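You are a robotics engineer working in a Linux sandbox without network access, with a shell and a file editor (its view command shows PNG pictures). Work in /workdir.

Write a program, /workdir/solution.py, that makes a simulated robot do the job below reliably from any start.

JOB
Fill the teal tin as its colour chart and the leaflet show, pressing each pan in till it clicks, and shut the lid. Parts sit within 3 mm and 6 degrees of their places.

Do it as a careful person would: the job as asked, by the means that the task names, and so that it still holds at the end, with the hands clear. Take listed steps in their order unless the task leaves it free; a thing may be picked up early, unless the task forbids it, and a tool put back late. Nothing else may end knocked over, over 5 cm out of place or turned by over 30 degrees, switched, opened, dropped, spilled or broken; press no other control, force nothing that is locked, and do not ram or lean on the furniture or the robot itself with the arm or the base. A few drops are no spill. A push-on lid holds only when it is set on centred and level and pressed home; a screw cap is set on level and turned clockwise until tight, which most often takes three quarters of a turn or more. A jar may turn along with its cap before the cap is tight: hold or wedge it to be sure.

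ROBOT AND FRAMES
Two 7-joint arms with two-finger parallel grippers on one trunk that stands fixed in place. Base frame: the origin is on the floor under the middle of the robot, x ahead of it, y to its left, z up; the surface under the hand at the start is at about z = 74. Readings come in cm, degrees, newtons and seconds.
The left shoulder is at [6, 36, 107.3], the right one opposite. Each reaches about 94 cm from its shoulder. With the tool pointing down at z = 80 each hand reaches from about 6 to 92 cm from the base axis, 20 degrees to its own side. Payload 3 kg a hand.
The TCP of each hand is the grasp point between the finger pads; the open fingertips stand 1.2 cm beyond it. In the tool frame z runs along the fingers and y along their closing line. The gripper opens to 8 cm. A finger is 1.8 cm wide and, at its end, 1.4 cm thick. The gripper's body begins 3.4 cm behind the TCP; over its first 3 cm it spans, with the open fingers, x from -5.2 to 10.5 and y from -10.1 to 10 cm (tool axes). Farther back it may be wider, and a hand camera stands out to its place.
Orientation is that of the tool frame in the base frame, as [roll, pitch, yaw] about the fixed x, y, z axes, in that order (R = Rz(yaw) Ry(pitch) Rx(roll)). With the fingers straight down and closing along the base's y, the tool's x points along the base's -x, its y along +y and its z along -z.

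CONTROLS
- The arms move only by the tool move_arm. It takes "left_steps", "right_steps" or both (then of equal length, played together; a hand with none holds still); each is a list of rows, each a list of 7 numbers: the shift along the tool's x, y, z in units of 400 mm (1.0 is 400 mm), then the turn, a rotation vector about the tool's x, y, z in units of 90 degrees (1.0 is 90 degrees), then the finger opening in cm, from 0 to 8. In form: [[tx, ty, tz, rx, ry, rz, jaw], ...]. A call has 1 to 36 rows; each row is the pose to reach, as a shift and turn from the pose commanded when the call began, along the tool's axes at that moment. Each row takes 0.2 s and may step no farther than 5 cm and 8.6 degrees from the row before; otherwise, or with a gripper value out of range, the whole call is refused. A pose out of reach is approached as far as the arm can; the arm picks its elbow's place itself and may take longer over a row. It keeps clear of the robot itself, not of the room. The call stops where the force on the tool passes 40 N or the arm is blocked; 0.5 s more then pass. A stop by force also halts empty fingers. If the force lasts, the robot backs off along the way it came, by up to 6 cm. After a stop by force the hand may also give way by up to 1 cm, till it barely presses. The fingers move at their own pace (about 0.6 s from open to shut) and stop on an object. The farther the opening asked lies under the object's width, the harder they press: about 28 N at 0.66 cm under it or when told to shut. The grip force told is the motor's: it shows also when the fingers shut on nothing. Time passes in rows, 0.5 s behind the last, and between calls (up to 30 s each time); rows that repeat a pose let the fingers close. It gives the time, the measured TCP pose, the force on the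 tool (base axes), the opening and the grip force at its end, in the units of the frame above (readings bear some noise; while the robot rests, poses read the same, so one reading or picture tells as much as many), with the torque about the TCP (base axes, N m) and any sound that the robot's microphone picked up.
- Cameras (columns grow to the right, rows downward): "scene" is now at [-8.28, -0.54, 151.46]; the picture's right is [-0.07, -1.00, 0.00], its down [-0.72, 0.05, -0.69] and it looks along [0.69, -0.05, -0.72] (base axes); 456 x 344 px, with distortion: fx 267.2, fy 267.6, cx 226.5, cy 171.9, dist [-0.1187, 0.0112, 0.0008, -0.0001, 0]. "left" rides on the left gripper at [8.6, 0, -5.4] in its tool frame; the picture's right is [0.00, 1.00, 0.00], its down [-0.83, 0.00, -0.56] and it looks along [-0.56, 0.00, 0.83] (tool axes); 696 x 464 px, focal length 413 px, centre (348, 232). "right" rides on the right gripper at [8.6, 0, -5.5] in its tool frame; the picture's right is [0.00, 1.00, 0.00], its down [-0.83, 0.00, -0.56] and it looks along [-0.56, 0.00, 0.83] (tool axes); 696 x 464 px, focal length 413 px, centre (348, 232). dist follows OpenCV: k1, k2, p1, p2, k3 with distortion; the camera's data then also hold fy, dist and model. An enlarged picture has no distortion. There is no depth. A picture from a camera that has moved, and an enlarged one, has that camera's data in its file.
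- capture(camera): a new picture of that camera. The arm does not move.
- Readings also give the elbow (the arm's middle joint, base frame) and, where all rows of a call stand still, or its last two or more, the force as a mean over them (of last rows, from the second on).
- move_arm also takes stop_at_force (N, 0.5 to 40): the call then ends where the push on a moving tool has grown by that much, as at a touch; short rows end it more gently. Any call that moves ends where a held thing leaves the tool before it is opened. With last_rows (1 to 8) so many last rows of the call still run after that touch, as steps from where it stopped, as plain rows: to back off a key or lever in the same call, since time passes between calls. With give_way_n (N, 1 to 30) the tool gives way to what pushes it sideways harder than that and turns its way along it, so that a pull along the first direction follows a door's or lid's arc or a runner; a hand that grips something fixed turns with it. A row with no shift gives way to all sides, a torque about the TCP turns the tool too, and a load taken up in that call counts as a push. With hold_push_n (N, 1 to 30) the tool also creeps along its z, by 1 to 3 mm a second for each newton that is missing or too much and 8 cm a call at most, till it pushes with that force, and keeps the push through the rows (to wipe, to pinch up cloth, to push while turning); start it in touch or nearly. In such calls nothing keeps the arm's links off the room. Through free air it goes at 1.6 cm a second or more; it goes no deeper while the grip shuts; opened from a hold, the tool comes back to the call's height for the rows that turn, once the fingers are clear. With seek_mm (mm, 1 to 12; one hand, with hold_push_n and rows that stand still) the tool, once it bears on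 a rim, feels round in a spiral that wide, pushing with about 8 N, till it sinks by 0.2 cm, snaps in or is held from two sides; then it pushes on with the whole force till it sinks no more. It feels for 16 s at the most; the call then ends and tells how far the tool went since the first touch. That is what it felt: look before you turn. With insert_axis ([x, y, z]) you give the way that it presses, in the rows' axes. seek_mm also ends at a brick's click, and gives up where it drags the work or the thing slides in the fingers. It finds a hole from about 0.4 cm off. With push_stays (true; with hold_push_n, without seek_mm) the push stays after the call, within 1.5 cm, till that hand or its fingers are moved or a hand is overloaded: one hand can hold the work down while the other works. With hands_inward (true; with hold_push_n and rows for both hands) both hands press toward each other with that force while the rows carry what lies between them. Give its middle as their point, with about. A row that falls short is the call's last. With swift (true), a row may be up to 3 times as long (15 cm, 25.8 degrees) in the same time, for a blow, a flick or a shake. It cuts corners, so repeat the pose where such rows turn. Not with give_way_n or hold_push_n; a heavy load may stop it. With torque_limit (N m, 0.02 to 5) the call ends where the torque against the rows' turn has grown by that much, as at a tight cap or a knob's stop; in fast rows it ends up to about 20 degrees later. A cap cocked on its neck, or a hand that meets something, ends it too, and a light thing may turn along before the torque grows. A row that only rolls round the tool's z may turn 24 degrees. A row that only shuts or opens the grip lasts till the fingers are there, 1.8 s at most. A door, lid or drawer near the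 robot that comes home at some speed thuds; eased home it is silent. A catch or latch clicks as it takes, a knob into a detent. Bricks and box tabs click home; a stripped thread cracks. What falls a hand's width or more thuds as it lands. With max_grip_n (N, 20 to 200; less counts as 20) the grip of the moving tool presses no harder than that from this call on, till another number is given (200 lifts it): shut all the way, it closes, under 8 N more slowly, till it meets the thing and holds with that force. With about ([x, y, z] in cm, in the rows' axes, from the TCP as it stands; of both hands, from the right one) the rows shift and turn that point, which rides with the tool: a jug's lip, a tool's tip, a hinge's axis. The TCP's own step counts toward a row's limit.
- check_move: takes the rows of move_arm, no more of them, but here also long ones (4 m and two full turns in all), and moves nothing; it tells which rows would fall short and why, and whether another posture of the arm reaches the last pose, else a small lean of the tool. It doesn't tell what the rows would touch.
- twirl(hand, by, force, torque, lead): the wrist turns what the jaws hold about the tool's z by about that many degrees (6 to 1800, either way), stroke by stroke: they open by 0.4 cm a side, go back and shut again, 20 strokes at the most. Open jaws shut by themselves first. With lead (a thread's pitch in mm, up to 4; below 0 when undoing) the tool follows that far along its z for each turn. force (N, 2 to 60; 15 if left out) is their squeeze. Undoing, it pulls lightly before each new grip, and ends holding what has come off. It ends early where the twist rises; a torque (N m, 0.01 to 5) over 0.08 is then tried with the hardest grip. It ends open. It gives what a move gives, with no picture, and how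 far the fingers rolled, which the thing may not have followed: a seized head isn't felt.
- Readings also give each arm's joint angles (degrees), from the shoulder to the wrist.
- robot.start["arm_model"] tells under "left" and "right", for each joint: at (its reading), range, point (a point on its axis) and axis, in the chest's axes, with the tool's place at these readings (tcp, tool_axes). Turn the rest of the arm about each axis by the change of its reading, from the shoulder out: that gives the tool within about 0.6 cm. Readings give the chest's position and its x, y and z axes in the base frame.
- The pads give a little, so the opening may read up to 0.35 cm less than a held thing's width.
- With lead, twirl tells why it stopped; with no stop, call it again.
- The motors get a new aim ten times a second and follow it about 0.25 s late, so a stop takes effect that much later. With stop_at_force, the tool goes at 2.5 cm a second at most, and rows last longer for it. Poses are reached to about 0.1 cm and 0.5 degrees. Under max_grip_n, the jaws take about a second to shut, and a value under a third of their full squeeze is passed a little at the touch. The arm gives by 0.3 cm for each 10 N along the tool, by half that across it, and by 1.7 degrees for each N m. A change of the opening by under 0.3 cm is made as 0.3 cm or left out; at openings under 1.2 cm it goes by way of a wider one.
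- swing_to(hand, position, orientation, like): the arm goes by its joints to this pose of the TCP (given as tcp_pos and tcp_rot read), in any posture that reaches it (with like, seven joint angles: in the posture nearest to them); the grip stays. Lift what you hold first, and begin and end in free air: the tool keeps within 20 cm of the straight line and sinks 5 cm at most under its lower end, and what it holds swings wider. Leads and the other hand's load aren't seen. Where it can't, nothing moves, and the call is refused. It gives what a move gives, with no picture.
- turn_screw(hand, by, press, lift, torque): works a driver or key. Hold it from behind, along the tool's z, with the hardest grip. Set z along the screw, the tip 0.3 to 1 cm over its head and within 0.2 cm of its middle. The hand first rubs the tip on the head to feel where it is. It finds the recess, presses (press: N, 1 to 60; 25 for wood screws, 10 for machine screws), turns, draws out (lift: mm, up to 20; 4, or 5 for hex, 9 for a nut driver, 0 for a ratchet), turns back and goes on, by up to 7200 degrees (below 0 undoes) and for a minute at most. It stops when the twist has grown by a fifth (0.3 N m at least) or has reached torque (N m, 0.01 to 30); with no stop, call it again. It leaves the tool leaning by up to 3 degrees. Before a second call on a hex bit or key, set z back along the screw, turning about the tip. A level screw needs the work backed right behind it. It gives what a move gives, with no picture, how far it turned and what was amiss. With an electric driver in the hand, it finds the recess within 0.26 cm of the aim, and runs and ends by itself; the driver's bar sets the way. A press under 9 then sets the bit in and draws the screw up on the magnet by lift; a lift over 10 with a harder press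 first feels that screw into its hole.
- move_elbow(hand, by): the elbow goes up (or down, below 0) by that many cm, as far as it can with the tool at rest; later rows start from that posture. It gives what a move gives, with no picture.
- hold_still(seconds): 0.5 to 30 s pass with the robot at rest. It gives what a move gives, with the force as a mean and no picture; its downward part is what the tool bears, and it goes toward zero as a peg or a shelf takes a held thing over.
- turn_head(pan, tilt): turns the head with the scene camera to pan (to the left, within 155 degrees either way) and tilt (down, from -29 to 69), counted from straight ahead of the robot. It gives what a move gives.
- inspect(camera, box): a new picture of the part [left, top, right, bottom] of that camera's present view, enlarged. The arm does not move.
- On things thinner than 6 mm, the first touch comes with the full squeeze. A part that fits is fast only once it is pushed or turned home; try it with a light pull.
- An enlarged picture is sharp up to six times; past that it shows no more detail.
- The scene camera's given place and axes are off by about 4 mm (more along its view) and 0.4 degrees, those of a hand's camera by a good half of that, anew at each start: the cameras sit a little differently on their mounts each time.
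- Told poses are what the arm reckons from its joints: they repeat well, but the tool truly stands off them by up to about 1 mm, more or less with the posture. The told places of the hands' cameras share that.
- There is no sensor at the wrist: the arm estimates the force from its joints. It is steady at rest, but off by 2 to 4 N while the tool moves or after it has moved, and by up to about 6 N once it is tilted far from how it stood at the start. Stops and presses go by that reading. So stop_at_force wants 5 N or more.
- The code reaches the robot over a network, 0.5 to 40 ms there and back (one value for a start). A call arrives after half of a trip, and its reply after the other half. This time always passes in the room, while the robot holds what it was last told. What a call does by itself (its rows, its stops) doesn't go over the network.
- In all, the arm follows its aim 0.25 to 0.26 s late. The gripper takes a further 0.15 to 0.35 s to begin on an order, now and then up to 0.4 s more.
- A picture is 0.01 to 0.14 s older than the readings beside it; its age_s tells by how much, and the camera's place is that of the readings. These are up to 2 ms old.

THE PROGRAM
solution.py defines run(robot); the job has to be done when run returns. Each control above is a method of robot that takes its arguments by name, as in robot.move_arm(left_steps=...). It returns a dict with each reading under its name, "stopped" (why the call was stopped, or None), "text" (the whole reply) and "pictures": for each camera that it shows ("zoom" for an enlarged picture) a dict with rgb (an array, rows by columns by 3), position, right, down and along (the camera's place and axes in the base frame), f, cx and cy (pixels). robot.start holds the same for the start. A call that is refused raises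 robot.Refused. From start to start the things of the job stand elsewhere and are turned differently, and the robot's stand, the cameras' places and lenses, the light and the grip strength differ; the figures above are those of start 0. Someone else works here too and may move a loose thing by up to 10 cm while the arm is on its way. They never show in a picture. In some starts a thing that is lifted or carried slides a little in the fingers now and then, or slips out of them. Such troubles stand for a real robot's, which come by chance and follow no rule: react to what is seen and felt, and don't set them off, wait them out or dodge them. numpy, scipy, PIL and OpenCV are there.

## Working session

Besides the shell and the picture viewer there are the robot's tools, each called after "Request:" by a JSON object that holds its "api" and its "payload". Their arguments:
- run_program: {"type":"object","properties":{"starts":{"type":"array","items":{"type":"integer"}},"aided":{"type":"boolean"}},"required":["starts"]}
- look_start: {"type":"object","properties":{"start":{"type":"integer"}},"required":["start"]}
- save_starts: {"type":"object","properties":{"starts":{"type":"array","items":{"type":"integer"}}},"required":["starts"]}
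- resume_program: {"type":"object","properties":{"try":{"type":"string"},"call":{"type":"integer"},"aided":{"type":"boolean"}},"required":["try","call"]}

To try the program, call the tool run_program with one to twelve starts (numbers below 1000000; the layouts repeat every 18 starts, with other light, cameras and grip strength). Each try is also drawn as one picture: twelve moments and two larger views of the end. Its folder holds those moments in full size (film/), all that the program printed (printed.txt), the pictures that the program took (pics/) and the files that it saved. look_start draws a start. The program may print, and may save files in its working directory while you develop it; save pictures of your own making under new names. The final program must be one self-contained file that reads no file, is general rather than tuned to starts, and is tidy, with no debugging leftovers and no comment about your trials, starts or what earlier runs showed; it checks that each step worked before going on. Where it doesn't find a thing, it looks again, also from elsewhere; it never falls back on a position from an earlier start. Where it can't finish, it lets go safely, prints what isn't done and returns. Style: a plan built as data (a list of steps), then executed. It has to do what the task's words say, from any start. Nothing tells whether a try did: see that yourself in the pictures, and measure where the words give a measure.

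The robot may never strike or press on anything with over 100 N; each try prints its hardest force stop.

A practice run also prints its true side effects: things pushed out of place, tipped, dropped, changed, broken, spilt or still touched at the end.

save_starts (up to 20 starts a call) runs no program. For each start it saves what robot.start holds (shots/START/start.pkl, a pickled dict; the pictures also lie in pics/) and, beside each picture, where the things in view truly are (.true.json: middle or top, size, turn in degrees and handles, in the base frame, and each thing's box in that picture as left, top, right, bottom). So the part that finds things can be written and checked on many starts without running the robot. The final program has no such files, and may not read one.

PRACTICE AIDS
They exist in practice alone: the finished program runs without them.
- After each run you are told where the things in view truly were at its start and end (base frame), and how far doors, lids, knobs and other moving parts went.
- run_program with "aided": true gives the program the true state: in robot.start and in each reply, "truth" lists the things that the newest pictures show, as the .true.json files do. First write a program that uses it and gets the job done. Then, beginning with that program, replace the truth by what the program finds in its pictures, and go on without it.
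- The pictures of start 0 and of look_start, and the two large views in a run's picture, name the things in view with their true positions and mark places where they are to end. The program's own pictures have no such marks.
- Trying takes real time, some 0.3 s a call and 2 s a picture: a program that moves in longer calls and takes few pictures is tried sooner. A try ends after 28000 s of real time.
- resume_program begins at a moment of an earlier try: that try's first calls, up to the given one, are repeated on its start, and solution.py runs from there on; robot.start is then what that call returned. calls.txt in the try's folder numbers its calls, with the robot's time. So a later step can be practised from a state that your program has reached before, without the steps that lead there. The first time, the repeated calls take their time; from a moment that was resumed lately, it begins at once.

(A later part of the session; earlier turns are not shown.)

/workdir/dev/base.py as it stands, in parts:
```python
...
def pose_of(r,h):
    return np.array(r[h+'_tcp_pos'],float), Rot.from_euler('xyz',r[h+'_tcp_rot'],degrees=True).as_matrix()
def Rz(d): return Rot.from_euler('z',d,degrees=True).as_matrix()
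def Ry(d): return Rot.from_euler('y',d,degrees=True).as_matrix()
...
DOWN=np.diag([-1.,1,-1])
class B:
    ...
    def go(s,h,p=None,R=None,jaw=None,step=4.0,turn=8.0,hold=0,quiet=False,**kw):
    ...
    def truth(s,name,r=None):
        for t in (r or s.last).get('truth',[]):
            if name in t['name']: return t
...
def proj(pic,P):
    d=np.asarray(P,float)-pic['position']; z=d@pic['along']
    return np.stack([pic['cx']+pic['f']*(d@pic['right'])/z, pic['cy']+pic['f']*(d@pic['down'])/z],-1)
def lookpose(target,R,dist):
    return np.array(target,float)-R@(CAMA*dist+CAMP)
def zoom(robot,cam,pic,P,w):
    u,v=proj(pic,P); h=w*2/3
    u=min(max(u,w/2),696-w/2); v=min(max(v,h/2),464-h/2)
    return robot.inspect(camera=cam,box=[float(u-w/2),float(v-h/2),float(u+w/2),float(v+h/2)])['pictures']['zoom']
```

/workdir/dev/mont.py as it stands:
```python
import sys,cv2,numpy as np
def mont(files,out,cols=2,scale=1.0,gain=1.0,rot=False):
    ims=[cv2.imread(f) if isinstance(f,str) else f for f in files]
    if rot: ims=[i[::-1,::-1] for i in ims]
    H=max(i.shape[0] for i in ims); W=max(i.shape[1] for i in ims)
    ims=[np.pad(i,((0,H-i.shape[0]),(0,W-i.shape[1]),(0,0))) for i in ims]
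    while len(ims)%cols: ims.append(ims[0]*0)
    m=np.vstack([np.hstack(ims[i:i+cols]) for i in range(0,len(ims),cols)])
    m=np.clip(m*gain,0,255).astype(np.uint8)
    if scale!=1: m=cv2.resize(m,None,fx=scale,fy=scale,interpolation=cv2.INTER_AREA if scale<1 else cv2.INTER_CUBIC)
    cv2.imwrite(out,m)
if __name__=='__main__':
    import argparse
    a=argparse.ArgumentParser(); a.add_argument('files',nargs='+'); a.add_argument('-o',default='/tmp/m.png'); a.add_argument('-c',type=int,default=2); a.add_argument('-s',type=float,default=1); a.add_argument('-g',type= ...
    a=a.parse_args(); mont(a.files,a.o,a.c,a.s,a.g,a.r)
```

View /tmp/m1.png

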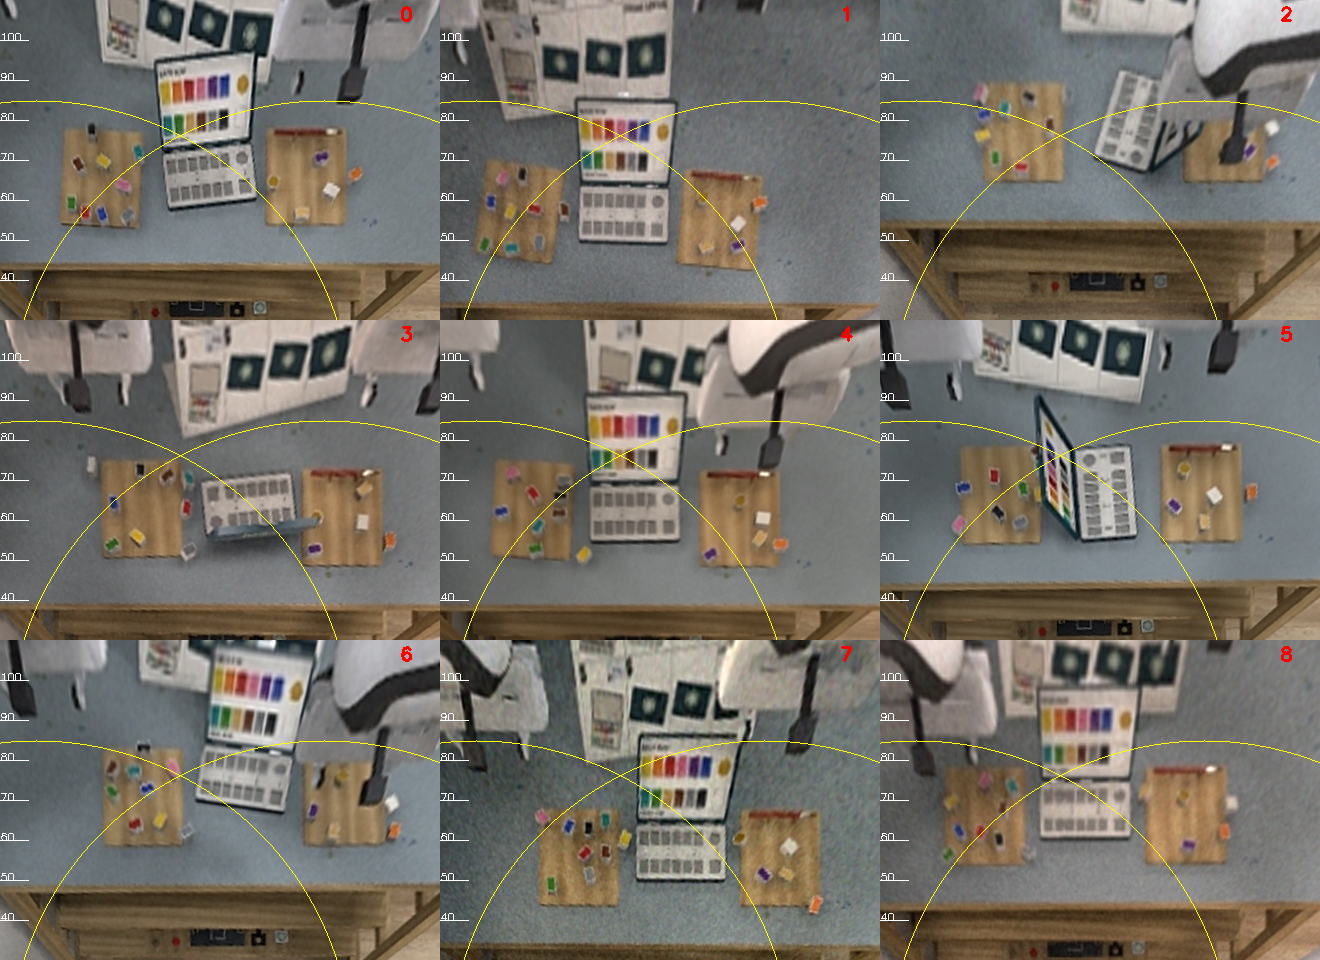

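View /tmp/m2.png

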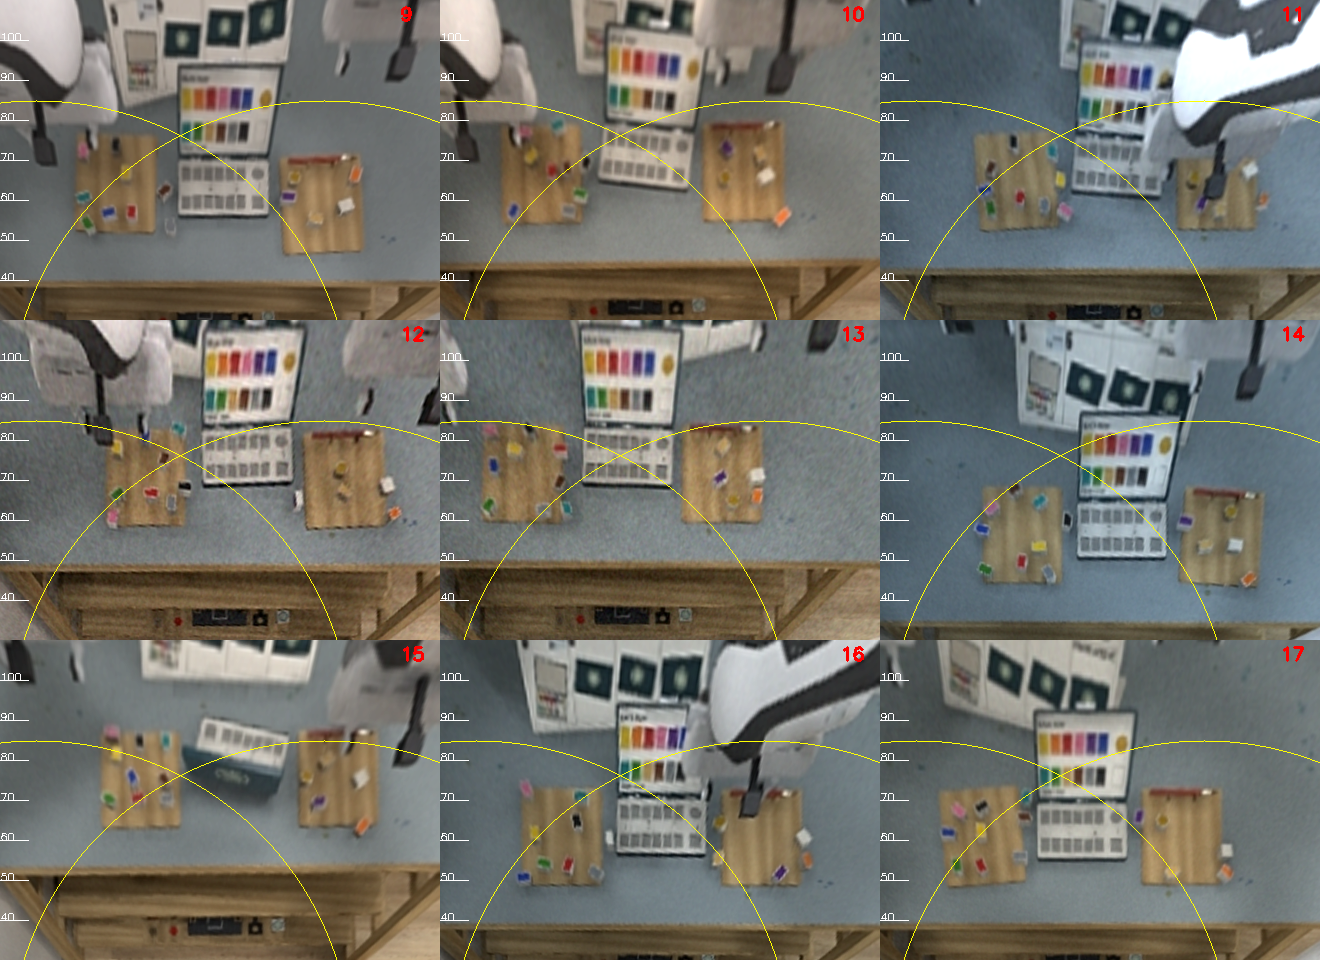

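```bash
mkdir -p /workdir/src; cd /workdir; cat > src/10_geometry.py <<'E'
# ---------------------------------------------------------------- geometry

UP = np.array([0.0, 0.0, 1.0])


def rot(axis, degrees):
    """Rotation matrix about a named axis or a vector."""
    axis = np.eye(3)["xyz".index(axis)] if isinstance(axis, str) else unit(axis)
    return cv2.Rodrigues(axis * math.radians(degrees))[0]


def rotvec(R):
    """Rotation vector in degrees."""
    return Rotation.from_matrix(R).as_rotvec(degrees=True)


def from_rotvec(w):
    return cv2.Rodrigues(np.radians(np.asarray(w, float)))[0]


def unit(v):
    v = np.asarray(v, float)
    return v / np.maximum(np.linalg.norm(v, axis=-1, keepdims=True), 1e-12)


def wrap(degrees, period=360.0):
    return (degrees + period / 2) % period - period / 2


def heading(v):
    return math.degrees(math.atan2(v[1], v[0]))


def angle_between(a, b):
    return math.degrees(math.acos(np.clip(unit(a) @ unit(b), -1, 1)))


def turn_onto(a, b):
    """The smallest rotation that takes direction a to direction b."""
    axis = np.cross(a, b)
    return rot(axis, angle_between(a, b)) if np.linalg.norm(axis) > 1e-9 else np.eye(3)


class Pose:
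    """A rigid placement: position p and rotation R."""

    def __init__(self, p=(0, 0, 0), R=None):
        self.p = np.array(p, float)
        self.R = np.eye(3) if R is None else np.array(R, float)

    def __call__(self, points):
        return np.asarray(points, float) @ self.R.T + self.p

    def __matmul__(self, other):
        return Pose(self(other.p), self.R @ other.R)

    def inv(self):
        return Pose(-self.R.T @ self.p, self.R.T)

    def shifted(self, by):
        return Pose(self.p + by, self.R)

    def along(self, by):
        """Shifted along its own axes."""
        return Pose(self(by), self.R)

    def toward(self, other, share):
        w = rotvec(other.R @ self.R.T)
        return Pose(self.p + share * (other.p - self.p), from_rotvec(share * w) @ self.R)

    def gap(self, other):
        """Distance and angle to another pose."""
        return np.linalg.norm(other.p - self.p), np.linalg.norm(rotvec(other.R @ self.R.T))

    @property
    def yaw(self):
        return heading(self.R[:, 0])

    @property
    def tilt(self):
        return angle_between(self.R[:, 2], UP)


def level(x, y, z, yaw=0.0):
    return Pose((x, y, z), rot("z", yaw))


class Boxes:
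    """A set of oriented boxes: middles, axes and half sizes."""

    def __init__(self, c=(), R=(), h=()):
        self.c = np.array(c, float).reshape(-1, 3)
        self.R = np.array(R, float).reshape(-1, 3, 3)
        self.h = np.array(h, float).reshape(-1, 3)

    @staticmethod
    def spans(*boxes):
        """Axis-parallel boxes, each given as (x0, x1, y0, y1, z0, z1)."""
        b = np.array(boxes, float).reshape(-1, 3, 2)
        return Boxes(b.mean(2), [np.eye(3)] * len(b), abs(b[..., 1] - b[..., 0]) / 2)

    def __add__(self, other):
        return Boxes(*(np.concatenate(pair) for pair in zip((self.c, self.R, self.h), (other.c, other.R, other.h))))

    def __len__(self):
        return len(self.c)

    def at(self, pose):
        return Boxes(pose(self.c), pose.R @ self.R, self.h)

    def grown(self, by):
        return Boxes(self.c, self.R, self.h + by)

    def distance(self, points):
        """From each point to the nearest box; below zero inside."""
        points = np.asarray(points, float).reshape(-1, 3)
        if not len(self):
            return np.full(len(points), np.inf)
        d = abs(np.einsum("pbi,bij->pbj", points[:, None] - self.c, self.R)) - self.h
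        return (np.linalg.norm(np.maximum(d, 0), axis=2) + np.minimum(d.max(2), 0)).min(1)

    def clearance(self, other, far=3.0):
        """A lower bound of the gap to the other boxes, up to `far`; below zero where they overlap."""
        if not len(self) or not len(other):
            return far
        spread = [np.einsum("bij,bj->bi", abs(b.R), b.h) for b in (self, other)]
        apart = abs(self.c[:, None] - other.c) - spread[0][:, None] - spread[1]
        i, j = np.nonzero(apart.max(2) < far)
        if not len(i):
            return far
        A, B = self.R[i].transpose(0, 2, 1), other.R[j].transpose(0, 2, 1)
        axes = unit(np.concatenate([A, B, np.cross(A[:, :, None], B[:, None]).reshape(-1, 9, 3) + 1e-9], 1))
        gaps = (abs(np.einsum("nai,ni->na", axes, other.c[j] - self.c[i]))
                - np.einsum("nak,nk->na", abs(axes @ self.R[i]), self.h[i])
                - np.einsum("nak,nk->na", abs(axes @ other.R[j]), other.h[j]))
        return min(far, float(gaps.max(1).min()))

    def hide(self, eye, points):
        """Which points lie behind or in a box, as seen from the eye."""
        if not len(self) or not len(points):
            return np.zeros(len(points), bool)
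        start = np.einsum("bi,bij->bj", eye - self.c, self.R)
        way = np.einsum("pi,bij->pbj", points - eye, self.R)
        way = np.where(abs(way) < 1e-9, 1e-9, way)
        a, b = (-self.h - start) / way, (self.h - start) / way
        enter, leave = np.minimum(a, b).max(2), np.maximum(a, b).min(2)
        return ((enter < leave) & (enter < 1) & (leave > 0)).any(1)


E
cat > src/00_head.py <<'E'
"""Fills the paint tin as its colour chart and the leaflet show, and shuts the lid.

Lengths are in cm, angles in degrees, forces in newtons.
"""
import itertools
import math
from collections import namedtuple

import cv2
import numpy as np
from scipy.optimize import linear_sum_assignment
from scipy.spatial.transform import Rotation


E
cat > src/30_views.py <<'E'
# ---------------------------------------------------------------- pictures and edge fitting

class View:
    """One picture with its camera; the camera's axes are right, down and along."""

    def __init__(self, picture, mount_error=(0, 0, 0)):
        axes = np.column_stack([picture[k] for k in ("right", "down", "along")])
        u, _, vt = np.linalg.svd(axes)
        self.told = Pose(picture["position"], u @ vt)
        self.camera = self.told.along(mount_error)
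        self.eye = self.camera.p
        self.f = np.array([picture["f"], picture.get("fy", picture["f"])], float)
        self.centre = np.array([picture["cx"], picture["cy"]], float)
        self.dist = picture.get("dist")
        self.rgb = np.asarray(picture["rgb"])[..., :3]
        self.size = np.array(self.rgb.shape[1::-1], float)
        self.hidden = Boxes()
        self._smooth = {}

    def smooth(self, sigma):
        if sigma not in self._smooth:
            self._smooth[sigma] = cv2.GaussianBlur(self.rgb.astype(np.float32), (0, 0), sigma)
        return self._smooth[sigma]

    def project(self, points):
        q = (np.asarray(points, float) - self.eye) @ self.camera.R
        xy = q[..., :2] / np.maximum(q[..., 2:], 1e-3)
        if self.dist is not None:
            r2 = np.minimum((xy * xy).sum(-1, keepdims=True), 2.5)
            xy = xy * (1 + self.dist[0] * r2 + self.dist[1] * r2 * r2)
        return xy * self.f + self.centre

    def rays(self, pixels):
        xy = (np.asarray(pixels, float) - self.centre) / self.f
        return np.concatenate([xy, np.ones_like(xy[..., :1])], -1) @ self.camera.R.T

    def on_level(self, pixels, z):
        rays = self.rays(pixels)
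        return self.eye + rays * ((z - self.eye[2]) / np.minimum(rays[..., 2:], -1e-3))

    def scale(self, point):
        """Pixels to the cm at that point."""
        return self.f[0] / max((np.asarray(point) - self.eye) @ self.camera.R[:, 2], 1.0)

    def frames(self, points, border=3.0):
        uv = self.project(points)
        return ((uv > border) & (uv < self.size - border)).all(-1)

    def sees(self, points, border=3.0):
        points = np.asarray(points, float).reshape(-1, 3)
        return self.frames(points, border) & ~self.hidden.hide(self.eye, points)

    def pixels(self, uv, sigma=0.8):
        """Colours at picture places, given as rows by columns by 2."""
        uv = np.clip(uv - 0.5, -5, 5000).astype(np.float32)
        return cv2.remap(self.smooth(sigma), uv[..., 0], uv[..., 1], cv2.INTER_LINEAR, borderMode=cv2.BORDER_REPLICATE)

    def colours(self, points, sigma=0.8):
        return self.pixels(self.project(points).reshape(1, -1, 2), sigma)[0]


class Edges:
    """Points on a thing's edges, with the way along each edge and the way across it.

    `across` points to the brighter side where `signed` is 1; where it is 0 any change of colour counts.
    """

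    def __init__(self, points=(), along=(), across=(), signed=()):
        self.points, self.along, self.across = (np.array(a, float).reshape(-1, 3) for a in (points, along, across))
        self.signed = np.broadcast_to(np.array(signed, float), len(self.points))

    @staticmethod
    def line(a, b, across, signed=1, step=0.15, trim=0.1):
        a, b = np.array(a, float), np.array(b, float)
        length = np.linalg.norm(b - a)
        t = np.linspace(trim, length - trim, max(2, round(length / step)))[:, None]
        return Edges(a + unit(b - a) * t, [unit(b - a)] * len(t), [across] * len(t), signed)

    @staticmethod
    def ring(corners, bright_outside, **how):
        """The sides of a level polygon whose corners run anticlockwise."""
        sides = zip(corners, np.roll(corners, -1, 0))
        way = 1 if bright_outside else -1
        return sum((Edges.line(a, b, way * unit(np.cross(b - a, UP)), **how) for a, b in sides), Edges())

    def _fields(self):
        return self.points, self.along, self.across, self.signed

    def __add__(self, other):
        return Edges(*(np.concatenate(pair) for pair in zip(self._fields(), other._fields())))

    def __getitem__(self, keep):
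        return Edges(*(field[keep] for field in self._fields()))

    def __len__(self):
        return len(self.points)

    def at(self, pose):
        return Edges(pose(self.points), self.along @ pose.R.T, self.across @ pose.R.T, self.signed)


class Trace:
    """Where one picture shows changes of colour near a thing's edges."""

    PEAKS = 3

    def __init__(self, view, edges, pose, reach):
        world = edges.at(pose)
        seen = view.sees(world.points)
        self.view, self.edges, world = view, edges[seen], world[seen]
        self.scale = view.scale(pose.p)
        if not len(world):
            return
        uv = view.project(world.points)
        along = unit(view.project(world.points + 0.02 * world.along) - uv)
        normal = along[:, ::-1] * (1, -1)
        side = ((view.project(world.points + 0.02 * world.across) - uv) * normal).sum(1, keepdims=True)
        self.normal, self.origin = normal * np.where(side < 0, -1, 1), uv
        half = int(np.clip(reach * self.scale, 3, 70)) + 2
        steps = np.arange(-half, half + 1.0)
        line = uv[:, None] + steps[:, None] * self.normal[:, None]
        spread = np.clip(0.03 * self.scale, 1, 3)
        profile = sum(view.pixels(line + k * spread * along[:, None]) for k in (-2, -1, 0, 1, 2)) / 5
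        slope = (profile[:, 2:] - profile[:, :-2]) / 2
        strength = np.sqrt((slope * slope).mean(2))
        brighter = slope @ np.array([0.25, 0.25, 0.5]) > 0
        strength = np.where((world.signed[:, None] > 0) & ~brighter, 0, strength)
        before, here, after = strength[:, :-2], strength[:, 1:-1], strength[:, 2:]
        peaks = np.where((here >= before) & (here > after), here, 0)
        place = steps[2:-2] + np.clip(0.5 * (before - after) / np.minimum(before - 2 * here + after, -1e-6), -0.5, 0.5)
        best = np.argsort(-peaks, 1)[:, :self.PEAKS]
        self.offset = np.take_along_axis(place, best, 1)
        floor = 0.3 + 2.2 * np.percentile(np.sqrt((slope * slope).mean(2)), 30)
        height = np.take_along_axis(peaks, best, 1)
        self.trust = np.clip(height / floor - 1, 0, 1) * np.sqrt(height / np.maximum(height[:, :1], 1e-6))

    def misfit(self, pose, width):
        """For each edge point: the pixels to the best matching change of colour, and its weight."""
        moved = ((self.view.project(pose(self.edges.points)) - self.origin) * self.normal).sum(1)
        off = self.offset - moved[:, None]
        weight = self.trust / (1 + (off / max(width * self.scale, 0.7)) ** 2) ** 2
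        pick = weight.argmax(1)[:, None]
        return np.take_along_axis(off, pick, 1)[:, 0], np.take_along_axis(weight, pick, 1)[:, 0]

    def slopes(self, pose):
        """How each edge point moves across its edge with a shift (cm) and a turn (degrees) of the thing."""
        points = pose(self.edges.points)
        q = (points - self.view.eye) @ self.view.camera.R
        n = self.normal * self.view.f / q[:, 2:]
        shift = np.column_stack([n, -(n * q[:, :2]).sum(1) / q[:, 2]]) @ self.view.camera.R.T
        return np.hstack([shift, np.radians(np.cross(points - pose.p, shift))])


Fit = namedtuple("Fit", "pose score seen spread")
FREE = (3.0, 3.0, 3.0, 30.0, 30.0, 30.0)
LEVEL = (3.0, 3.0, 3.0, 0.02, 0.02, 30.0)


def fit_edges(edges_of, pose, views, reaches, slack=FREE, tight=0.025):
    """Moves a thing till its edges lie on those of the pictures.

    edges_of(pose, view) gives its edges in its own frame; `reaches` are the ever narrower search widths;
    `slack` tells how far it may plausibly lie off `pose` (shift and turn, base axes).
    The score is the share of its edges that were met within `tight`.
    """
    prior, stiffness = pose, np.diag(1 / np.array(slack) ** 2)
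    traces, normal_matrix = [], stiffness
    for reach in reaches:
        traces = [t for t in (Trace(v, edges_of(pose, v), pose, reach) for v in views) if len(t.edges)]
        if not traces:
            return Fit(pose, 0.0, 0, np.array(slack))
        for width in (0.6 * reach, 0.4 * reach, 0.25 * reach, 0.2 * reach):
            normal_matrix = stiffness.copy()
            pull = stiffness @ np.r_[prior.p - pose.p, rotvec(prior.R @ pose.R.T)]
            for trace in traces:
                off, weight = trace.misfit(pose, width)
                slopes = trace.slopes(pose)
                weight = weight / max(width * trace.scale, 1.0) ** 2
                normal_matrix += slopes.T @ (slopes * weight[:, None])
                pull += slopes.T @ (off * weight)
            step = np.linalg.solve(normal_matrix, pull)
            pose = Pose(pose.p + step[:3], from_rotvec(step[3:]) @ pose.R)
    met = np.concatenate([t.misfit(pose, max(2 * tight, 2.0 / t.scale))[1] for t in traces])
    return Fit(pose, float(np.minimum(1.5 * met, 1).mean()), len(met), np.sqrt(np.diag(np.linalg.inv(normal_matrix))))


E
cat > dev/lib.py <<'E'
import glob,pickle,json,sys,time
for _f in sorted(glob.glob('/workdir/src/*.py')): exec(compile(open(_f).read(),_f,'exec'))
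sys.path.insert(0,'/workdir/dev')
from mont import mont
np.set_printoptions(precision=3,suppress=True,linewidth=170)
def loadpic(path):
    d=json.load(open(path[:-4]+'.json')); d['rgb']=cv2.imread(path)[...,::-1].copy(); return d
def draw(view,pts,img=None,col=(0,255,0),gain=1.4):
    if img is None: img=np.clip(view.rgb[...,::-1]*gain,0,255).astype(np.uint8).copy()
    for u,v in view.project(pts).reshape(-1,2):
        if 0<=u<img.shape[1] and 0<=v<img.shape[0]: cv2.circle(img,(int(u*16-8),int(v*16-8)),14,col,-1,cv2.LINE_AA,4)
    return img
E
cat > /tmp/a.py <<'E'
import sys; sys.path.insert(0,'/workdir/dev')
from lib import *
from scipy.optimize import least_squares
S=pickle.load(open('runs/004_start0/survey.pkl','rb'))
def rect(cx,cy,w,h,z): return np.array([[cx-w/2,cy-h/2,z],[cx+w/2,cy-h/2,z],[cx+w/2,cy+h/2,z],[cx-w/2,cy+h/2,z]])
def model(q):
    u0,pitch,w,l,row,ue,we,rr=q
    E=Edges()
    for sgn in (1,-1):
        for i in range(6): E+=Edges.ring(rect(u0+i*pitch,sgn*row,w,l,0),True,step=0.3 if 0 else 0.2913)
    E+=Edges.ring(rect(ue,-row,we,l,0),True,step=0.2913)
    a=np.radians(15+30*np.arange(12)); r=rr/np.cos(np.radians(15))
    E+=Edges.ring(np.c_[ue+r*np.cos(a),row+r*np.sin(a),0*a],True,step=0.2913)
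    return E
q0=np.array([-9.2,2.7,2.3,3.5,3.5,8.5,2.9,1.55])
E=model(q0)
groups={}
for t,h,r,p in S:
    if t in('az','bz','cz','ez'): groups.setdefault(t,[]).append(View(p))
tr={}
for t,vs in groups.items():
    f=fit_edges(lambda p,v:E,level(66.1,-6.3,74.8,-83),vs,[0.6,0.3,0.1,0.05])
    print(t,f.pose.p,rotvec(f.pose.R),f.score,f.seen,f.spread)
    tr[t]=f.pose
# refine dims with pitch fixed
data=[]
for t,vs in groups.items():
    if t=='ez': continue
    for v in vs:
        T=Trace(v,E,tr[t],0.08)
        if not len(T.edges): continue
        seen=v.sees(E.at(tr[t]).points)
        off,w=T.misfit(tr[t],0.04)
        data.append((t,v,seen,T.origin+T.normal*off[:,None],T.normal,w))
keys=['az','bz','cz']
def res(x):
    q=np.r_[q0[:2],x[:6]]; P=model(q).points; out=[]
    for t,v,seen,uv,n,w in data:
        k=6+6*keys.index(t); pose=Pose(tr[t].p+x[k:k+3],from_rotvec(x[k+3:k+6])@tr[t].R)
        out.append(((v.project(pose(P[seen]))-uv)*n).sum(1)*np.sqrt(w))
    return np.concatenate(out)
s=least_squares(res,np.r_[q0[2:],np.zeros(18)],loss='soft_l1',f_scale=0.3)
print(s.x[:6],np.median(abs(s.fun)))
# nominal camera in tool
for t,h,r,p in S:
    if len(t)==1:
        T=Pose(r[h+'_tcp_pos'],Rotation.from_euler('xyz',r[h+'_tcp_rot'],degrees=True).as_matrix())
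        C=T.inv()@View(p).told; print(t,h,C.p,C.R[:,2],C.R[:,0])
E
python3 /tmp/a.py
```

```text
az [65.963 -6.356 74.69 ] [ -0.25   -0.195 -83.052] 0.9997155133029898 966 [0.002 0.001 0.004 0.023 0.027 0.012]
bz [65.949 -6.382 74.751] [ -0.119  -0.038 -82.97 ] 0.9999958888696677 976 [0.002 0.001 0.005 0.05  0.07  0.011]
cz [66.113 -6.413 74.648] [  0.098  -0.158 -83.033] 0.9999749267700174 1937 [0.001 0.006 0.008 0.024 0.024 0.011]
ez [66.048 -6.344 74.651] [ -0.333  -0.225 -83.191] 0.9863555371156771 623 [0.005 0.001 0.002 0.009 0.016 0.012]
[2.293 3.492 3.5   8.501 2.912 1.55 ] 0.09299567856249268
a right [ 8.613  0.017 -5.49 ] [-0.562 -0.001  0.827] [0.    1.    0.001]
b right [ 8.592 -0.02  -5.503] [-0.562 -0.002  0.827] [-0.001  1.     0.001]
c right [ 8.575  0.013 -5.493] [-0.562  0.001  0.827] [ 0.001  1.    -0.001]
d right [ 8.56  -0.003 -5.491] [-0.561 -0.     0.828] [-0.001  1.    -0.   ]
e right [ 8.558  0.004 -5.51 ] [-0.562 -0.001  0.827] [0.    1.    0.001]
f right [ 8.599 -0.04  -5.5  ] [-0.562 -0.001  0.827] [-0.     1.     0.001]
g right [ 8.544 -0.044 -5.494] [-0.562 -0.002  0.827] [0.    1.    0.002]
h right [ 8.571 -0.019 -5.5  ] [-0.562 -0.001  0.827] [0.    1.    0.001]
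i right [ 8.551 -0.009 -5.5  ] [-0.562 -0.001  0.827] [-0.001  1.     0.001]
j right [ 8.551 -0.009 -5.47 ] [-0.562 -0.001  0.827] [-0.     1.     0.001]
k left [ 8.671  0.019 -5.465] [-0.564 -0.001  0.826] [-0.     1.     0.002]
l left [ 8.664  0.019 -5.471] [-0.563 -0.001  0.826] [0.    1.    0.001]
```

```bash
cd /workdir; cat > /tmp/e.py <<'E'
def run(robot):
    b=B(robot); out=[]
    t=b.truth('tin'); C=np.array(t['centre']); yaw=t['yaw']+90
    for h,sg in (('right',-1),('left',1)):
        b.go(h,[45,sg*40,104],DOWN,quiet=True)
    for h,sg in (('right',-1),('left',1)):
        b.go(h,[50,sg*20,102],DOWN,quiet=True)
        for jaw in (8,5,3,1.5):
            b.go(h,jaw=jaw,hold=6,quiet=True); r=robot.hold_still(seconds=1)
            pic=robot.capture(camera=h)['pictures'][h]; out.append(('finger',h,r,pic))
            w=jaw*21+70
            for s in (-1,1):
                u=348+s*(jaw*20+40)
                out.append(('fingerz',h,r,robot.inspect(camera=h,box=[u-105,324,u+105,464])['pictures']['zoom']))
        b.go(h,jaw=8,hold=3,quiet=True)
        for dy,pitch,dist in [(0,0,28),(0,20,30),(0,-25,30),(-sg*45,0,32),(-sg*90,0,34),(-sg*90,-20,34),(0,0,36),(sg*45,0,34),(sg*80,10,36)]:
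            R=Rz(yaw+dy)@Ry(pitch)@DOWN
            r=b.go(h,lookpose(C,R,dist),R,hold=2)
            if 'out of reach' in r['text']: b.cmd[h]=pose_of(r,h)
            r=robot.hold_still(seconds=1)
            pic=robot.capture(camera=h)['pictures'][h]
            out.append(('tin',h,r,zoom(robot,h,pic,C,420*28/dist)))
        b.go(h,[50,sg*20,102],DOWN,quiet=True)
        b.go(h,[45,sg*40,104],DOWN,quiet=True)
    pickle.dump((t,out),open('calib.pkl','wb'))
E
cat dev/base.py /tmp/e.py > solution.py
```

```text
(no output)
```

Request:
{"api": "run_program", "payload": {"starts": [1,4,17], "aided": true}}

```text
start 1: the program ran to its end; ended at 119 s after 122 calls; force stops 0; side effects: none; picture: runs/006_start1/film.png
truly, at the start (base frame, cm): teal tin middle [56.6, -0.7, 74.8], turned -92.0 degrees; white eraser middle [53.4, -29.1, 75.4], turned 47.0 degrees; travel brush middle [64.9, -25.8, 76.2], turned -95.0 degrees; large green pan middle [47.9, 33.8, 75.4], turned -113.0 degrees; large red pan middle [56.9, 21.5, 75.4], turned 165.0 degrees; large grey pan middle [48.7, 20.4, 75.4], turned -97.0 degrees; large blue pan middle [58.6, 32.3, 75.4], turned -92.0 degrees; large yellow pan middle [56.2, 27.4, 75.4], turned 65.0 degrees; large brown pan middle [56.9, 14.3, 75.1], turned 95.0 degrees; large pink pan middle [64.6, 29.3, 75.4], turned 61.0 degrees; large black pan middle [65.5, 24.5, 75.4], turned -97.0 degrees; large teal pan middle [47.1, 27.1, 75.4], turned -173.0 degrees; large purple pan middle [48.0, -29.1, 75.4], turned 19.0 degrees; large beige pan middle [47.7, -21.2, 75.4], turned 20.0 degrees; large orange pan middle [58.6, -34.5, 75.4], turned 16.0 degrees; round gold pan middle [59.8, -20.3, 75.4],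 turned 119.0 degrees
truly, at the end (base frame, cm): teal tin middle [56.6, -0.7, 74.8], turned -92.0 degrees; white eraser middle [53.4, -29.1, 75.4], turned 47.0 degrees; travel brush middle [64.9, -25.8, 76.2], turned -95.0 degrees; large green pan middle [47.9, 33.8, 75.4], turned -113.0 degrees; large red pan middle [56.9, 21.5, 75.4], turned 165.0 degrees; large grey pan middle [48.7, 20.4, 75.4], turned -97.0 degrees; large blue pan middle [58.6, 32.3, 75.4], turned -92.0 degrees; large yellow pan middle [56.2, 27.4, 75.4], turned 65.0 degrees; large brown pan middle [56.9, 14.3, 75.1], turned 95.0 degrees; large pink pan middle [64.6, 29.3, 75.4], turned 61.0 degrees; large black pan middle [65.5, 24.5, 75.4], turned -97.0 degrees; large teal pan middle [47.1, 27.1, 75.4], turned -173.0 degrees; large purple pan middle [48.0, -29.1, 75.4], turned 19.0 degrees; large beige pan middle [47.7, -21.2, 75.4], turned 20.0 degrees; large orange pan middle [58.6, -34.5, 75.4], turned 16.0 degrees; round gold pan middle [59.8, -20.3, 75.4], turned 119.0 degrees
 t 55.0 (7 rows 0.6s) None ["right joints allow a turn about the tool's z of: [0.0, -360.0]"]
left aim [49.48 -0.45 92.52] at [49.48, -0.46, 92.57] [179.9, -0.1, 178.1] F [0.2, -0.6, -1.0] T [0.2, 0.18, -0.02] o 7.98 0.0 j [21.3, 15.2, 19.0, 122.7, -7.1, 43.2, 43.0] t 82.9 (8 rows 0.6s) None ["left joints allow a turn about the tool's z of: [280.0, -80.0]"]
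left aim [55.48 -0.66 95.83] at [55.46, -0.66, 95.82] [180.0, -20.2, 177.8] F [1.5, -2.0, -1.1] T [0.29, 0.14, -0.31] o 7.98 0.0 j [17.2, 29.6, 19.4, 93.8, 1.6, 75.1, 32.9] t 86.0 (5 rows 0.5s) None ["left joints allow a turn about the tool's z of: [270.0, -90.0]"]
left aim [40.95 -0.15 88.88] at [40.93, -0.17, 88.87] [-179.8, 24.8, 178.2] F [0.9, -2.5, -0.1] T [0.36, 0.19, -0.01] o 7.98 0.1 j [37.0, 8.1, 7.6, 142.4, -59.6, 20.3, 97.6] t 89.8 (8 rows 0.6s) None ["left joints allow a turn about the tool's z of: [310.0, -20.0]"]
left aim [50.21  6.15 95.83] at [50.2, 6.19, 95.88] [-179.7, 0.0, 133.0] F [0.0, -2.5, -2.1] T [0.46, 0.19, 0.04] o 7.98 0.1 j [18.9, 6.3, 15.2, 128.8, -2.0, 45.2, -11.7] t 93.7 (9 rows 0.6s) None ["left joints allow a turn about the tool's z of: [200.0, -130.0]"]
left aim [56.97  9.78 97.48] at [56.92, 9.81, 97.46] [179.8, 0.1, 87.9] F [0.1, -1.2, -1.4] T [0.14, 0.12, -0.14] o 7.98 0.0 j [12.1, 10.9, 15.5, 120.1, -3.8, 49.2, -62.3] t 97.5 (8 rows 0.6s) None ["left joints allow a turn about the tool's z of: [150.0, -180.0]"]
left aim [57.21 16.91 92.53] at [57.26, 16.88, 92.58] [180.0, 20.1, 87.9] F [0.4, 0.1, -0.4] T [0.17, 0.13, -0.13] o 7.98 0.1 j [-0.6, 11.0, 17.8, 130.2, 27.1, 37.3, -96.8] t 100.7 (5 rows 0.4s) None ["left joints allow a turn about the tool's z of: [170.0, -220.0]"]
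left aim [44.99 -0.29 99.14] at [44.99, -0.28, 99.18] [179.8, 0.2, 178.1] F [1.6, -1.6, -1.2] T [0.27, 0.43, -0.02] o 7.98 0.0 j [20.7, 3.1, 22.4, 127.4, -1.9, 49.7, 42.5] t 105.6 (14 rows 0.9s) None ["left joints allow a turn about the tool's z of: [250.0, -70.0]"]
left aim [48.93 -7.85 97.48] at [48.93, -7.83, 97.45] [-179.9, 0.0, -137.1] F [-0.4, -2.6, -1.0] T [0.19, 0.09, -0.07] o 7.98 0.1 j [28.1, 17.8, 18.7, 110.7, -7.2, 52.5, 93.3] t 109.4 (8 rows 0.6s) None ["left joints allow a turn about the tool's z of: [330.0, -30.0]"]
left aim [ 55.1   -7.75 100.79] at [55.07, -7.8, 100.75] [179.9, -10.2, -102.2] F [1.2, -0.4, -2.3] T [0.18, 0.36, -0.12] o 7.98 0.0 j [26.2, 20.5, 15.1, 102.7, 4.8, 52.8, 115.3] t 112.9 (7 rows 0.6s) None ["left joints allow a turn about the tool's z of: [360.0, 0.0]"]

start 4: the program ran to its end; ended at 115 s after 122 calls; force stops 0; side effects: none; picture: runs/006_start4/film.png
truly, at the start (base frame, cm): teal tin middle [62.3, -4.2, 74.8], turned -89.0 degrees; white eraser middle [60.0, -35.7, 75.4], turned -7.0 degrees; travel brush middle [70.6, -30.5, 76.2], turned -90.0 degrees; large green pan middle [52.3, 20.3, 75.4], turned -167.0 degrees; large red pan middle [66.1, 20.9, 75.4], turned -53.0 degrees; large grey pan middle [69.3, 13.3, 75.4], turned 2.0 degrees; large blue pan middle [61.6, 28.7, 75.4], turned -169.0 degrees; large yellow pan middle [51.5, 8.5, 74.8], turned 53.0 degrees; large brown pan middle [61.1, 14.5, 75.4], turned -4.0 degrees; large pink pan middle [71.0, 26.1, 75.4], turned 18.0 degrees; large black pan middle [65.4, 14.3, 75.4], turned 180.0 degrees; large teal pan middle [58.0, 19.7, 75.4], turned -124.0 degrees; large purple pan middle [51.0, -22.7, 75.4], turned 32.0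 degrees; large beige pan middle [54.9, -34.8, 75.4], turned 55.0 degrees; large orange pan middle [53.5, -39.9, 75.4], turned 5.0 degrees; round gold pan middle [64.1, -30.0, 75.4], turned 155.0 degrees
truly, at the end (base frame, cm): teal tin middle [62.3, -4.2, 74.8], turned -89.0 degrees; white eraser middle [60.0, -35.7, 75.4], turned -7.0 degrees; travel brush middle [70.6, -30.5, 76.2], turned -90.0 degrees; large green pan middle [52.3, 20.3, 75.4], turned -167.0 degrees; large red pan middle [66.1, 20.9, 75.4], turned -53.0 degrees; large grey pan middle [69.3, 13.3, 75.4], turned 2.0 degrees; large blue pan middle [61.6, 28.7, 75.4], turned -169.0 degrees; large yellow pan middle [51.5, 8.5, 74.8], turned 53.0 degrees; large brown pan middle [61.1, 14.5, 75.4], turned -4.0 degrees; large pink pan middle [71.0, 26.1, 75.4], turned 18.0 degrees; large black pan middle [65.4, 14.3, 75.4], turned 180.0 degrees; large teal pan middle [58.0, 19.7, 75.4], turned -124.0 degrees; large purple pan middle [51.0, -22.7, 75.4], turned 32.0 degrees; large beige pan middle [54.9, -34.8, 75.4], turned 55.0 degrees; large orange pan middle [53.5, -39.9, 75.4], turned 5.0 degrees; round gold pan middle [64.1, -30.0, 75.4], turned 155.0 degrees
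108.5] t 52.6 (7 rows 0.6s) None ["right joints allow a turn about the tool's z of: [10.0, -350.0]"]
left aim [55.18 -4.32 92.52] at [55.17, -4.36, 92.53] [-180.0, 0.0, -179.2] F [0.2, -0.7, 0.8] T [-0.04, 0.04, 0.04] o 8.0 0.1 j [22.9, 25.7, 18.0, 107.0, -10.2, 48.9, 46.6] t 79.7 (9 rows 0.7s) None ["left joints allow a turn about the tool's z of: [280.0, -80.0]"]
left aim [61.18 -4.22 95.83] at [61.16, -4.22, 95.83] [-179.8, -20.0, -179.1] F [-0.9, 1.3, -0.7] T [-0.23, -0.12, 0.12] o 8.0 0.0 j [19.6, 42.8, 19.5, 72.3, -1.1, 82.7, 37.3] t 82.8 (5 rows 0.5s) None ["left joints allow a turn about the tool's z of: [270.0, -90.0]"]
left aim [46.64 -4.47 88.88] at [46.63, -4.5, 88.89] [-179.9, 24.9, -179.2] F [1.6, -0.2, 1.0] T [-0.12, 0.12, 0.13] o 8.0 0.2 j [42.8, 16.7, 2.2, 129.8, -50.7, 23.6, 90.9] t 86.4 (8 rows 0.6s) None ["left joints allow a turn about the tool's z of: [310.0, -30.0]"]
left aim [55.56  2.31 95.83] at [55.57, 2.34, 95.88] [-179.8, -0.1, 136.0] F [1.6, 0.5, 0.0] T [-0.12, 0.11, 0.05] o 8.0 0.1 j [14.1, 17.2, 21.1, 114.5, -7.7, 49.8, -4.7] t 90.2 (9 rows 0.7s) None ["left joints allow a turn about the tool's z of: [230.0, -130.0]"]
left aim [62.12  6.29 97.48] at [62.14, 6.33, 97.53] [-179.9, -0.2, 91.0] F [1.5, 0.3, 0.2] T [-0.15, 0.07, 0.12] o 8.0 0.0 j [5.5, 22.3, 24.7, 105.1, -11.2, 55.2, -53.9] t 93.9 (8 rows 0.6s) None ["left joints allow a turn about the tool's z of: [180.0, -180.0]"]
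left aim [61.99 13.41 92.53] at [61.99, 13.44, 92.58] [180.0, 19.9, 91.0] F [3.2, 1.1, 1.6] T [-0.13, 0.28, -0.13] o 8.0 0.0 j [-12.7, 20.9, 32.5, 120.3, 13.2, 36.0, -81.8] t 96.9 (5 rows 0.4s) None ["left joints allow a turn about the tool's z of: [170.0, -210.0]"]
left aim [50.69 -4.4  99.14] at [50.71, -4.41, 99.16] [179.9, 0.1, -178.9] F [1.5, 1.5, 0.1] T [-0.28, 0.07, 0.11] o 8.0 0.0 j [24.0, 14.8, 19.3, 112.3, -6.1, 53.9, 47.4] t 101.7 (14 rows 0.9s) None ["left joints allow a turn about the tool's z of: [280.0, -70.0]"]
left aim [ 55.01 -11.75  97.48] at [55.06, -11.7, 97.48] [179.8, 0.0, -133.9] F [2.3, 0.8, 0.9] T [-0.14, 0.16, 0.06] o 8.0 0.0 j [34.0, 29.6, 12.3, 91.9, -7.0, 59.4, 94.4] t 105.4 (8 rows 0.6s) None ["left joints allow a turn about the tool's z of: [330.0, -30.0]"]
left aim [ 61.17 -11.32 100.79] at [61.16, -11.28, 100.86] [-179.9, -9.8, -98.9] F [1.5, 0.2, -1.1] T [-0.17, 0.1, 0.04] o 8.0 0.0 j [32.1, 32.5, 8.6, 83.3, 4.4, 59.5, 118.2] t 108.8 (7 rows 0.5s) None ["left joints allow a turn about the tool's z of: [350.0, 0.0]"]

start 17: the program ran to its end; ended at 119 s after 122 calls; force stops 0; side effects: none; picture: runs/006_start17/film.png
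truly, at the start (base frame, cm): teal tin middle [62.3, -5.5, 74.8], turned -90.0 degrees; white eraser middle [56.4, -40.7, 75.4], turned -168.0 degrees; travel brush middle [70.6, -30.5, 76.2], turned -90.0 degrees; large green pan middle [52.8, 25.4, 75.4], turned -81.0 degrees; large red pan middle [52.7, 19.5, 75.4], turned -68.0 degrees; large grey pan middle [55.1, 10.0, 75.4], turned 1.0 degrees; large blue pan middle [60.8, 27.5, 75.4], turned -6.0 degrees; large yellow pan middle [61.3, 19.5, 75.4], turned -88.0 degrees; large brown pan middle [64.8, 9.0, 75.2], turned -160.0 degrees; large pink pan middle [66.2, 24.9, 75.4], turned -44.0 degrees; large black pan middle [67.2, 19.3, 75.4], turned 32.0 degrees; large teal pan middle [70.1, 8.4, 74.8], turned 78.0 degrees; large purple pan middle [64.9, -19.7, 75.2], turned -102.0 degrees; large beige pan middle [51.2, -27.6, 75.4], turned 33.0 degrees; large orange pan middle [51.1, -40.8, 75.3], turned 151.0 degrees; round gold pan middle [63.6, -25.2, 75.4], turned -33.0 degrees
truly, at the end (base frame, cm): teal tin middle [62.3, -5.5, 74.8], turned -90.0 degrees; white eraser middle [56.4, -40.7, 75.4], turned -168.0 degrees; travel brush middle [70.6, -30.5, 76.2], turned -90.0 degrees; large green pan middle [52.8, 25.4, 75.4], turned -81.0 degrees; large red pan middle [52.7, 19.5, 75.4], turned -68.0 degrees; large grey pan middle [55.1, 10.0, 75.4], turned 1.0 degrees; large blue pan middle [60.8, 27.5, 75.4], turned -6.0 degrees; large yellow pan middle [61.3, 19.5, 75.4], turned -88.0 degrees; large brown pan middle [64.8, 9.0, 75.2], turned -160.0 degrees; large pink pan middle [66.2, 24.9, 75.4], turned -44.0 degrees; large black pan middle [67.2, 19.3, 75.4], turned 32.0 degrees; large teal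 pan middle [70.1, 8.4, 74.8], turned 78.0 degrees; large purple pan middle [64.9, -19.7, 75.2], turned -102.0 degrees; large beige pan middle [51.2, -27.6, 75.4], turned 33.0 degrees; large orange pan middle [51.1, -40.8, 75.3], turned 151.0 degrees; round gold pan middle [63.6, -25.2, 75.4], turned -33.0 degrees
e ["right joints allow a turn about the tool's z of: [10.0, -350.0]"]
left aim [55.18 -5.5  92.52] at [55.19, -5.56, 92.45] [179.9, -0.1, -180.0] F [-1.1, 0.9, -1.2] T [-0.47, -0.05, -0.09] o 7.99 0.1 j [24.1, 27.1, 17.7, 104.9, -10.4, 49.8, 46.8] t 82.9 (9 rows 0.7s) None ["left joints allow a turn about the tool's z of: [280.0, -80.0]"]
left aim [61.18 -5.5  95.83] at [61.21, -5.5, 95.77] [-179.9, -20.2, 179.9] F [0.0, -0.7, 0.3] T [-0.29, -0.01, -0.1] o 7.99 0.1 j [21.1, 45.1, 19.4, 68.4, -1.5, 84.5, 37.3] t 86.0 (5 rows 0.4s) None ["left joints allow a turn about the tool's z of: [260.0, -90.0]"]
left aim [46.64 -5.5  88.88] at [46.69, -5.54, 88.9] [-179.9, 24.9, 179.9] F [-1.0, 0.6, -0.5] T [-0.01, -0.33, -0.19] o 7.99 0.0 j [43.8, 17.6, 1.9, 128.4, -49.8, 23.7, 89.9] t 89.7 (8 rows 0.6s) None ["left joints allow a turn about the tool's z of: [310.0, -30.0]"]
left aim [55.68  1.12 95.83] at [55.67, 1.11, 95.78] [-180.0, 0.2, 135.0] F [-0.1, -1.2, -2.8] T [-0.25, -0.18, 0.01] o 7.99 0.1 j [14.9, 18.4, 21.4, 113.0, -8.6, 49.9, -4.2] t 93.6 (9 rows 0.6s) None ["left joints allow a turn about the tool's z of: [230.0, -130.0]"]
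left aim [62.3   4.99 97.48] at [62.34, 4.97, 97.48] [-179.9, 0.2, 90.0] F [-1.6, -1.0, -0.3] T [-0.27, -0.3, 0.0] o 7.99 0.0 j [6.1, 23.8, 25.4, 103.2, -11.8, 55.6, -53.7] t 97.3 (8 rows 0.6s) None ["left joints allow a turn about the tool's z of: [180.0, -180.0]"]
left aim [62.3  12.12 92.53] at [62.35, 12.14, 92.57] [179.8, 19.8, 90.0] F [-1.2, 0.7, -1.0] T [-0.17, -0.16, 0.05] o 7.99 0.1 j [-12.3, 22.4, 33.4, 118.8, 11.2, 36.1, -80.3] t 100.4 (5 rows 0.5s) None ["left joints allow a turn about the tool's z of: [170.0, -210.0]"]
left aim [50.69 -5.5  99.14] at [50.68, -5.5, 99.16] [179.9, 0.2, -179.9] F [-1.5, 0.5, -1.0] T [-0.16, -0.11, -0.06] o 7.99 0.1 j [25.2, 16.0, 18.9, 110.6, -6.5, 54.3, 47.3] t 105.2 (14 rows 0.9s) None ["left joints allow a turn about the tool's z of: [280.0, -70.0]"]
left aim [ 54.88 -12.92  97.48] at [54.89, -12.94, 97.46] [179.8, 0.0, -134.9] F [-1.4, -0.7, -1.1] T [-0.18, -0.12, -0.02] o 7.99 0.0 j [35.4, 30.9, 11.8, 89.8, -6.9, 60.2, 94.1] t 108.9 (8 rows 0.6s) None ["left joints allow a turn about the tool's z of: [330.0, -30.0]"]
left aim [ 61.05 -12.6  100.79] at [61.1, -12.64, 100.79] [-179.9, -9.9, -100.0] F [-1.2, -0.1, 0.6] T [-0.32, -0.09, -0.06] o 7.99 0.1 j [33.4, 34.3, 8.2, 80.3, 4.5, 60.7, 118.0] t 112.4 (7 rows 0.6s) None ["left joints allow a turn about the tool's z of: [350.0, 0.0]"]
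```

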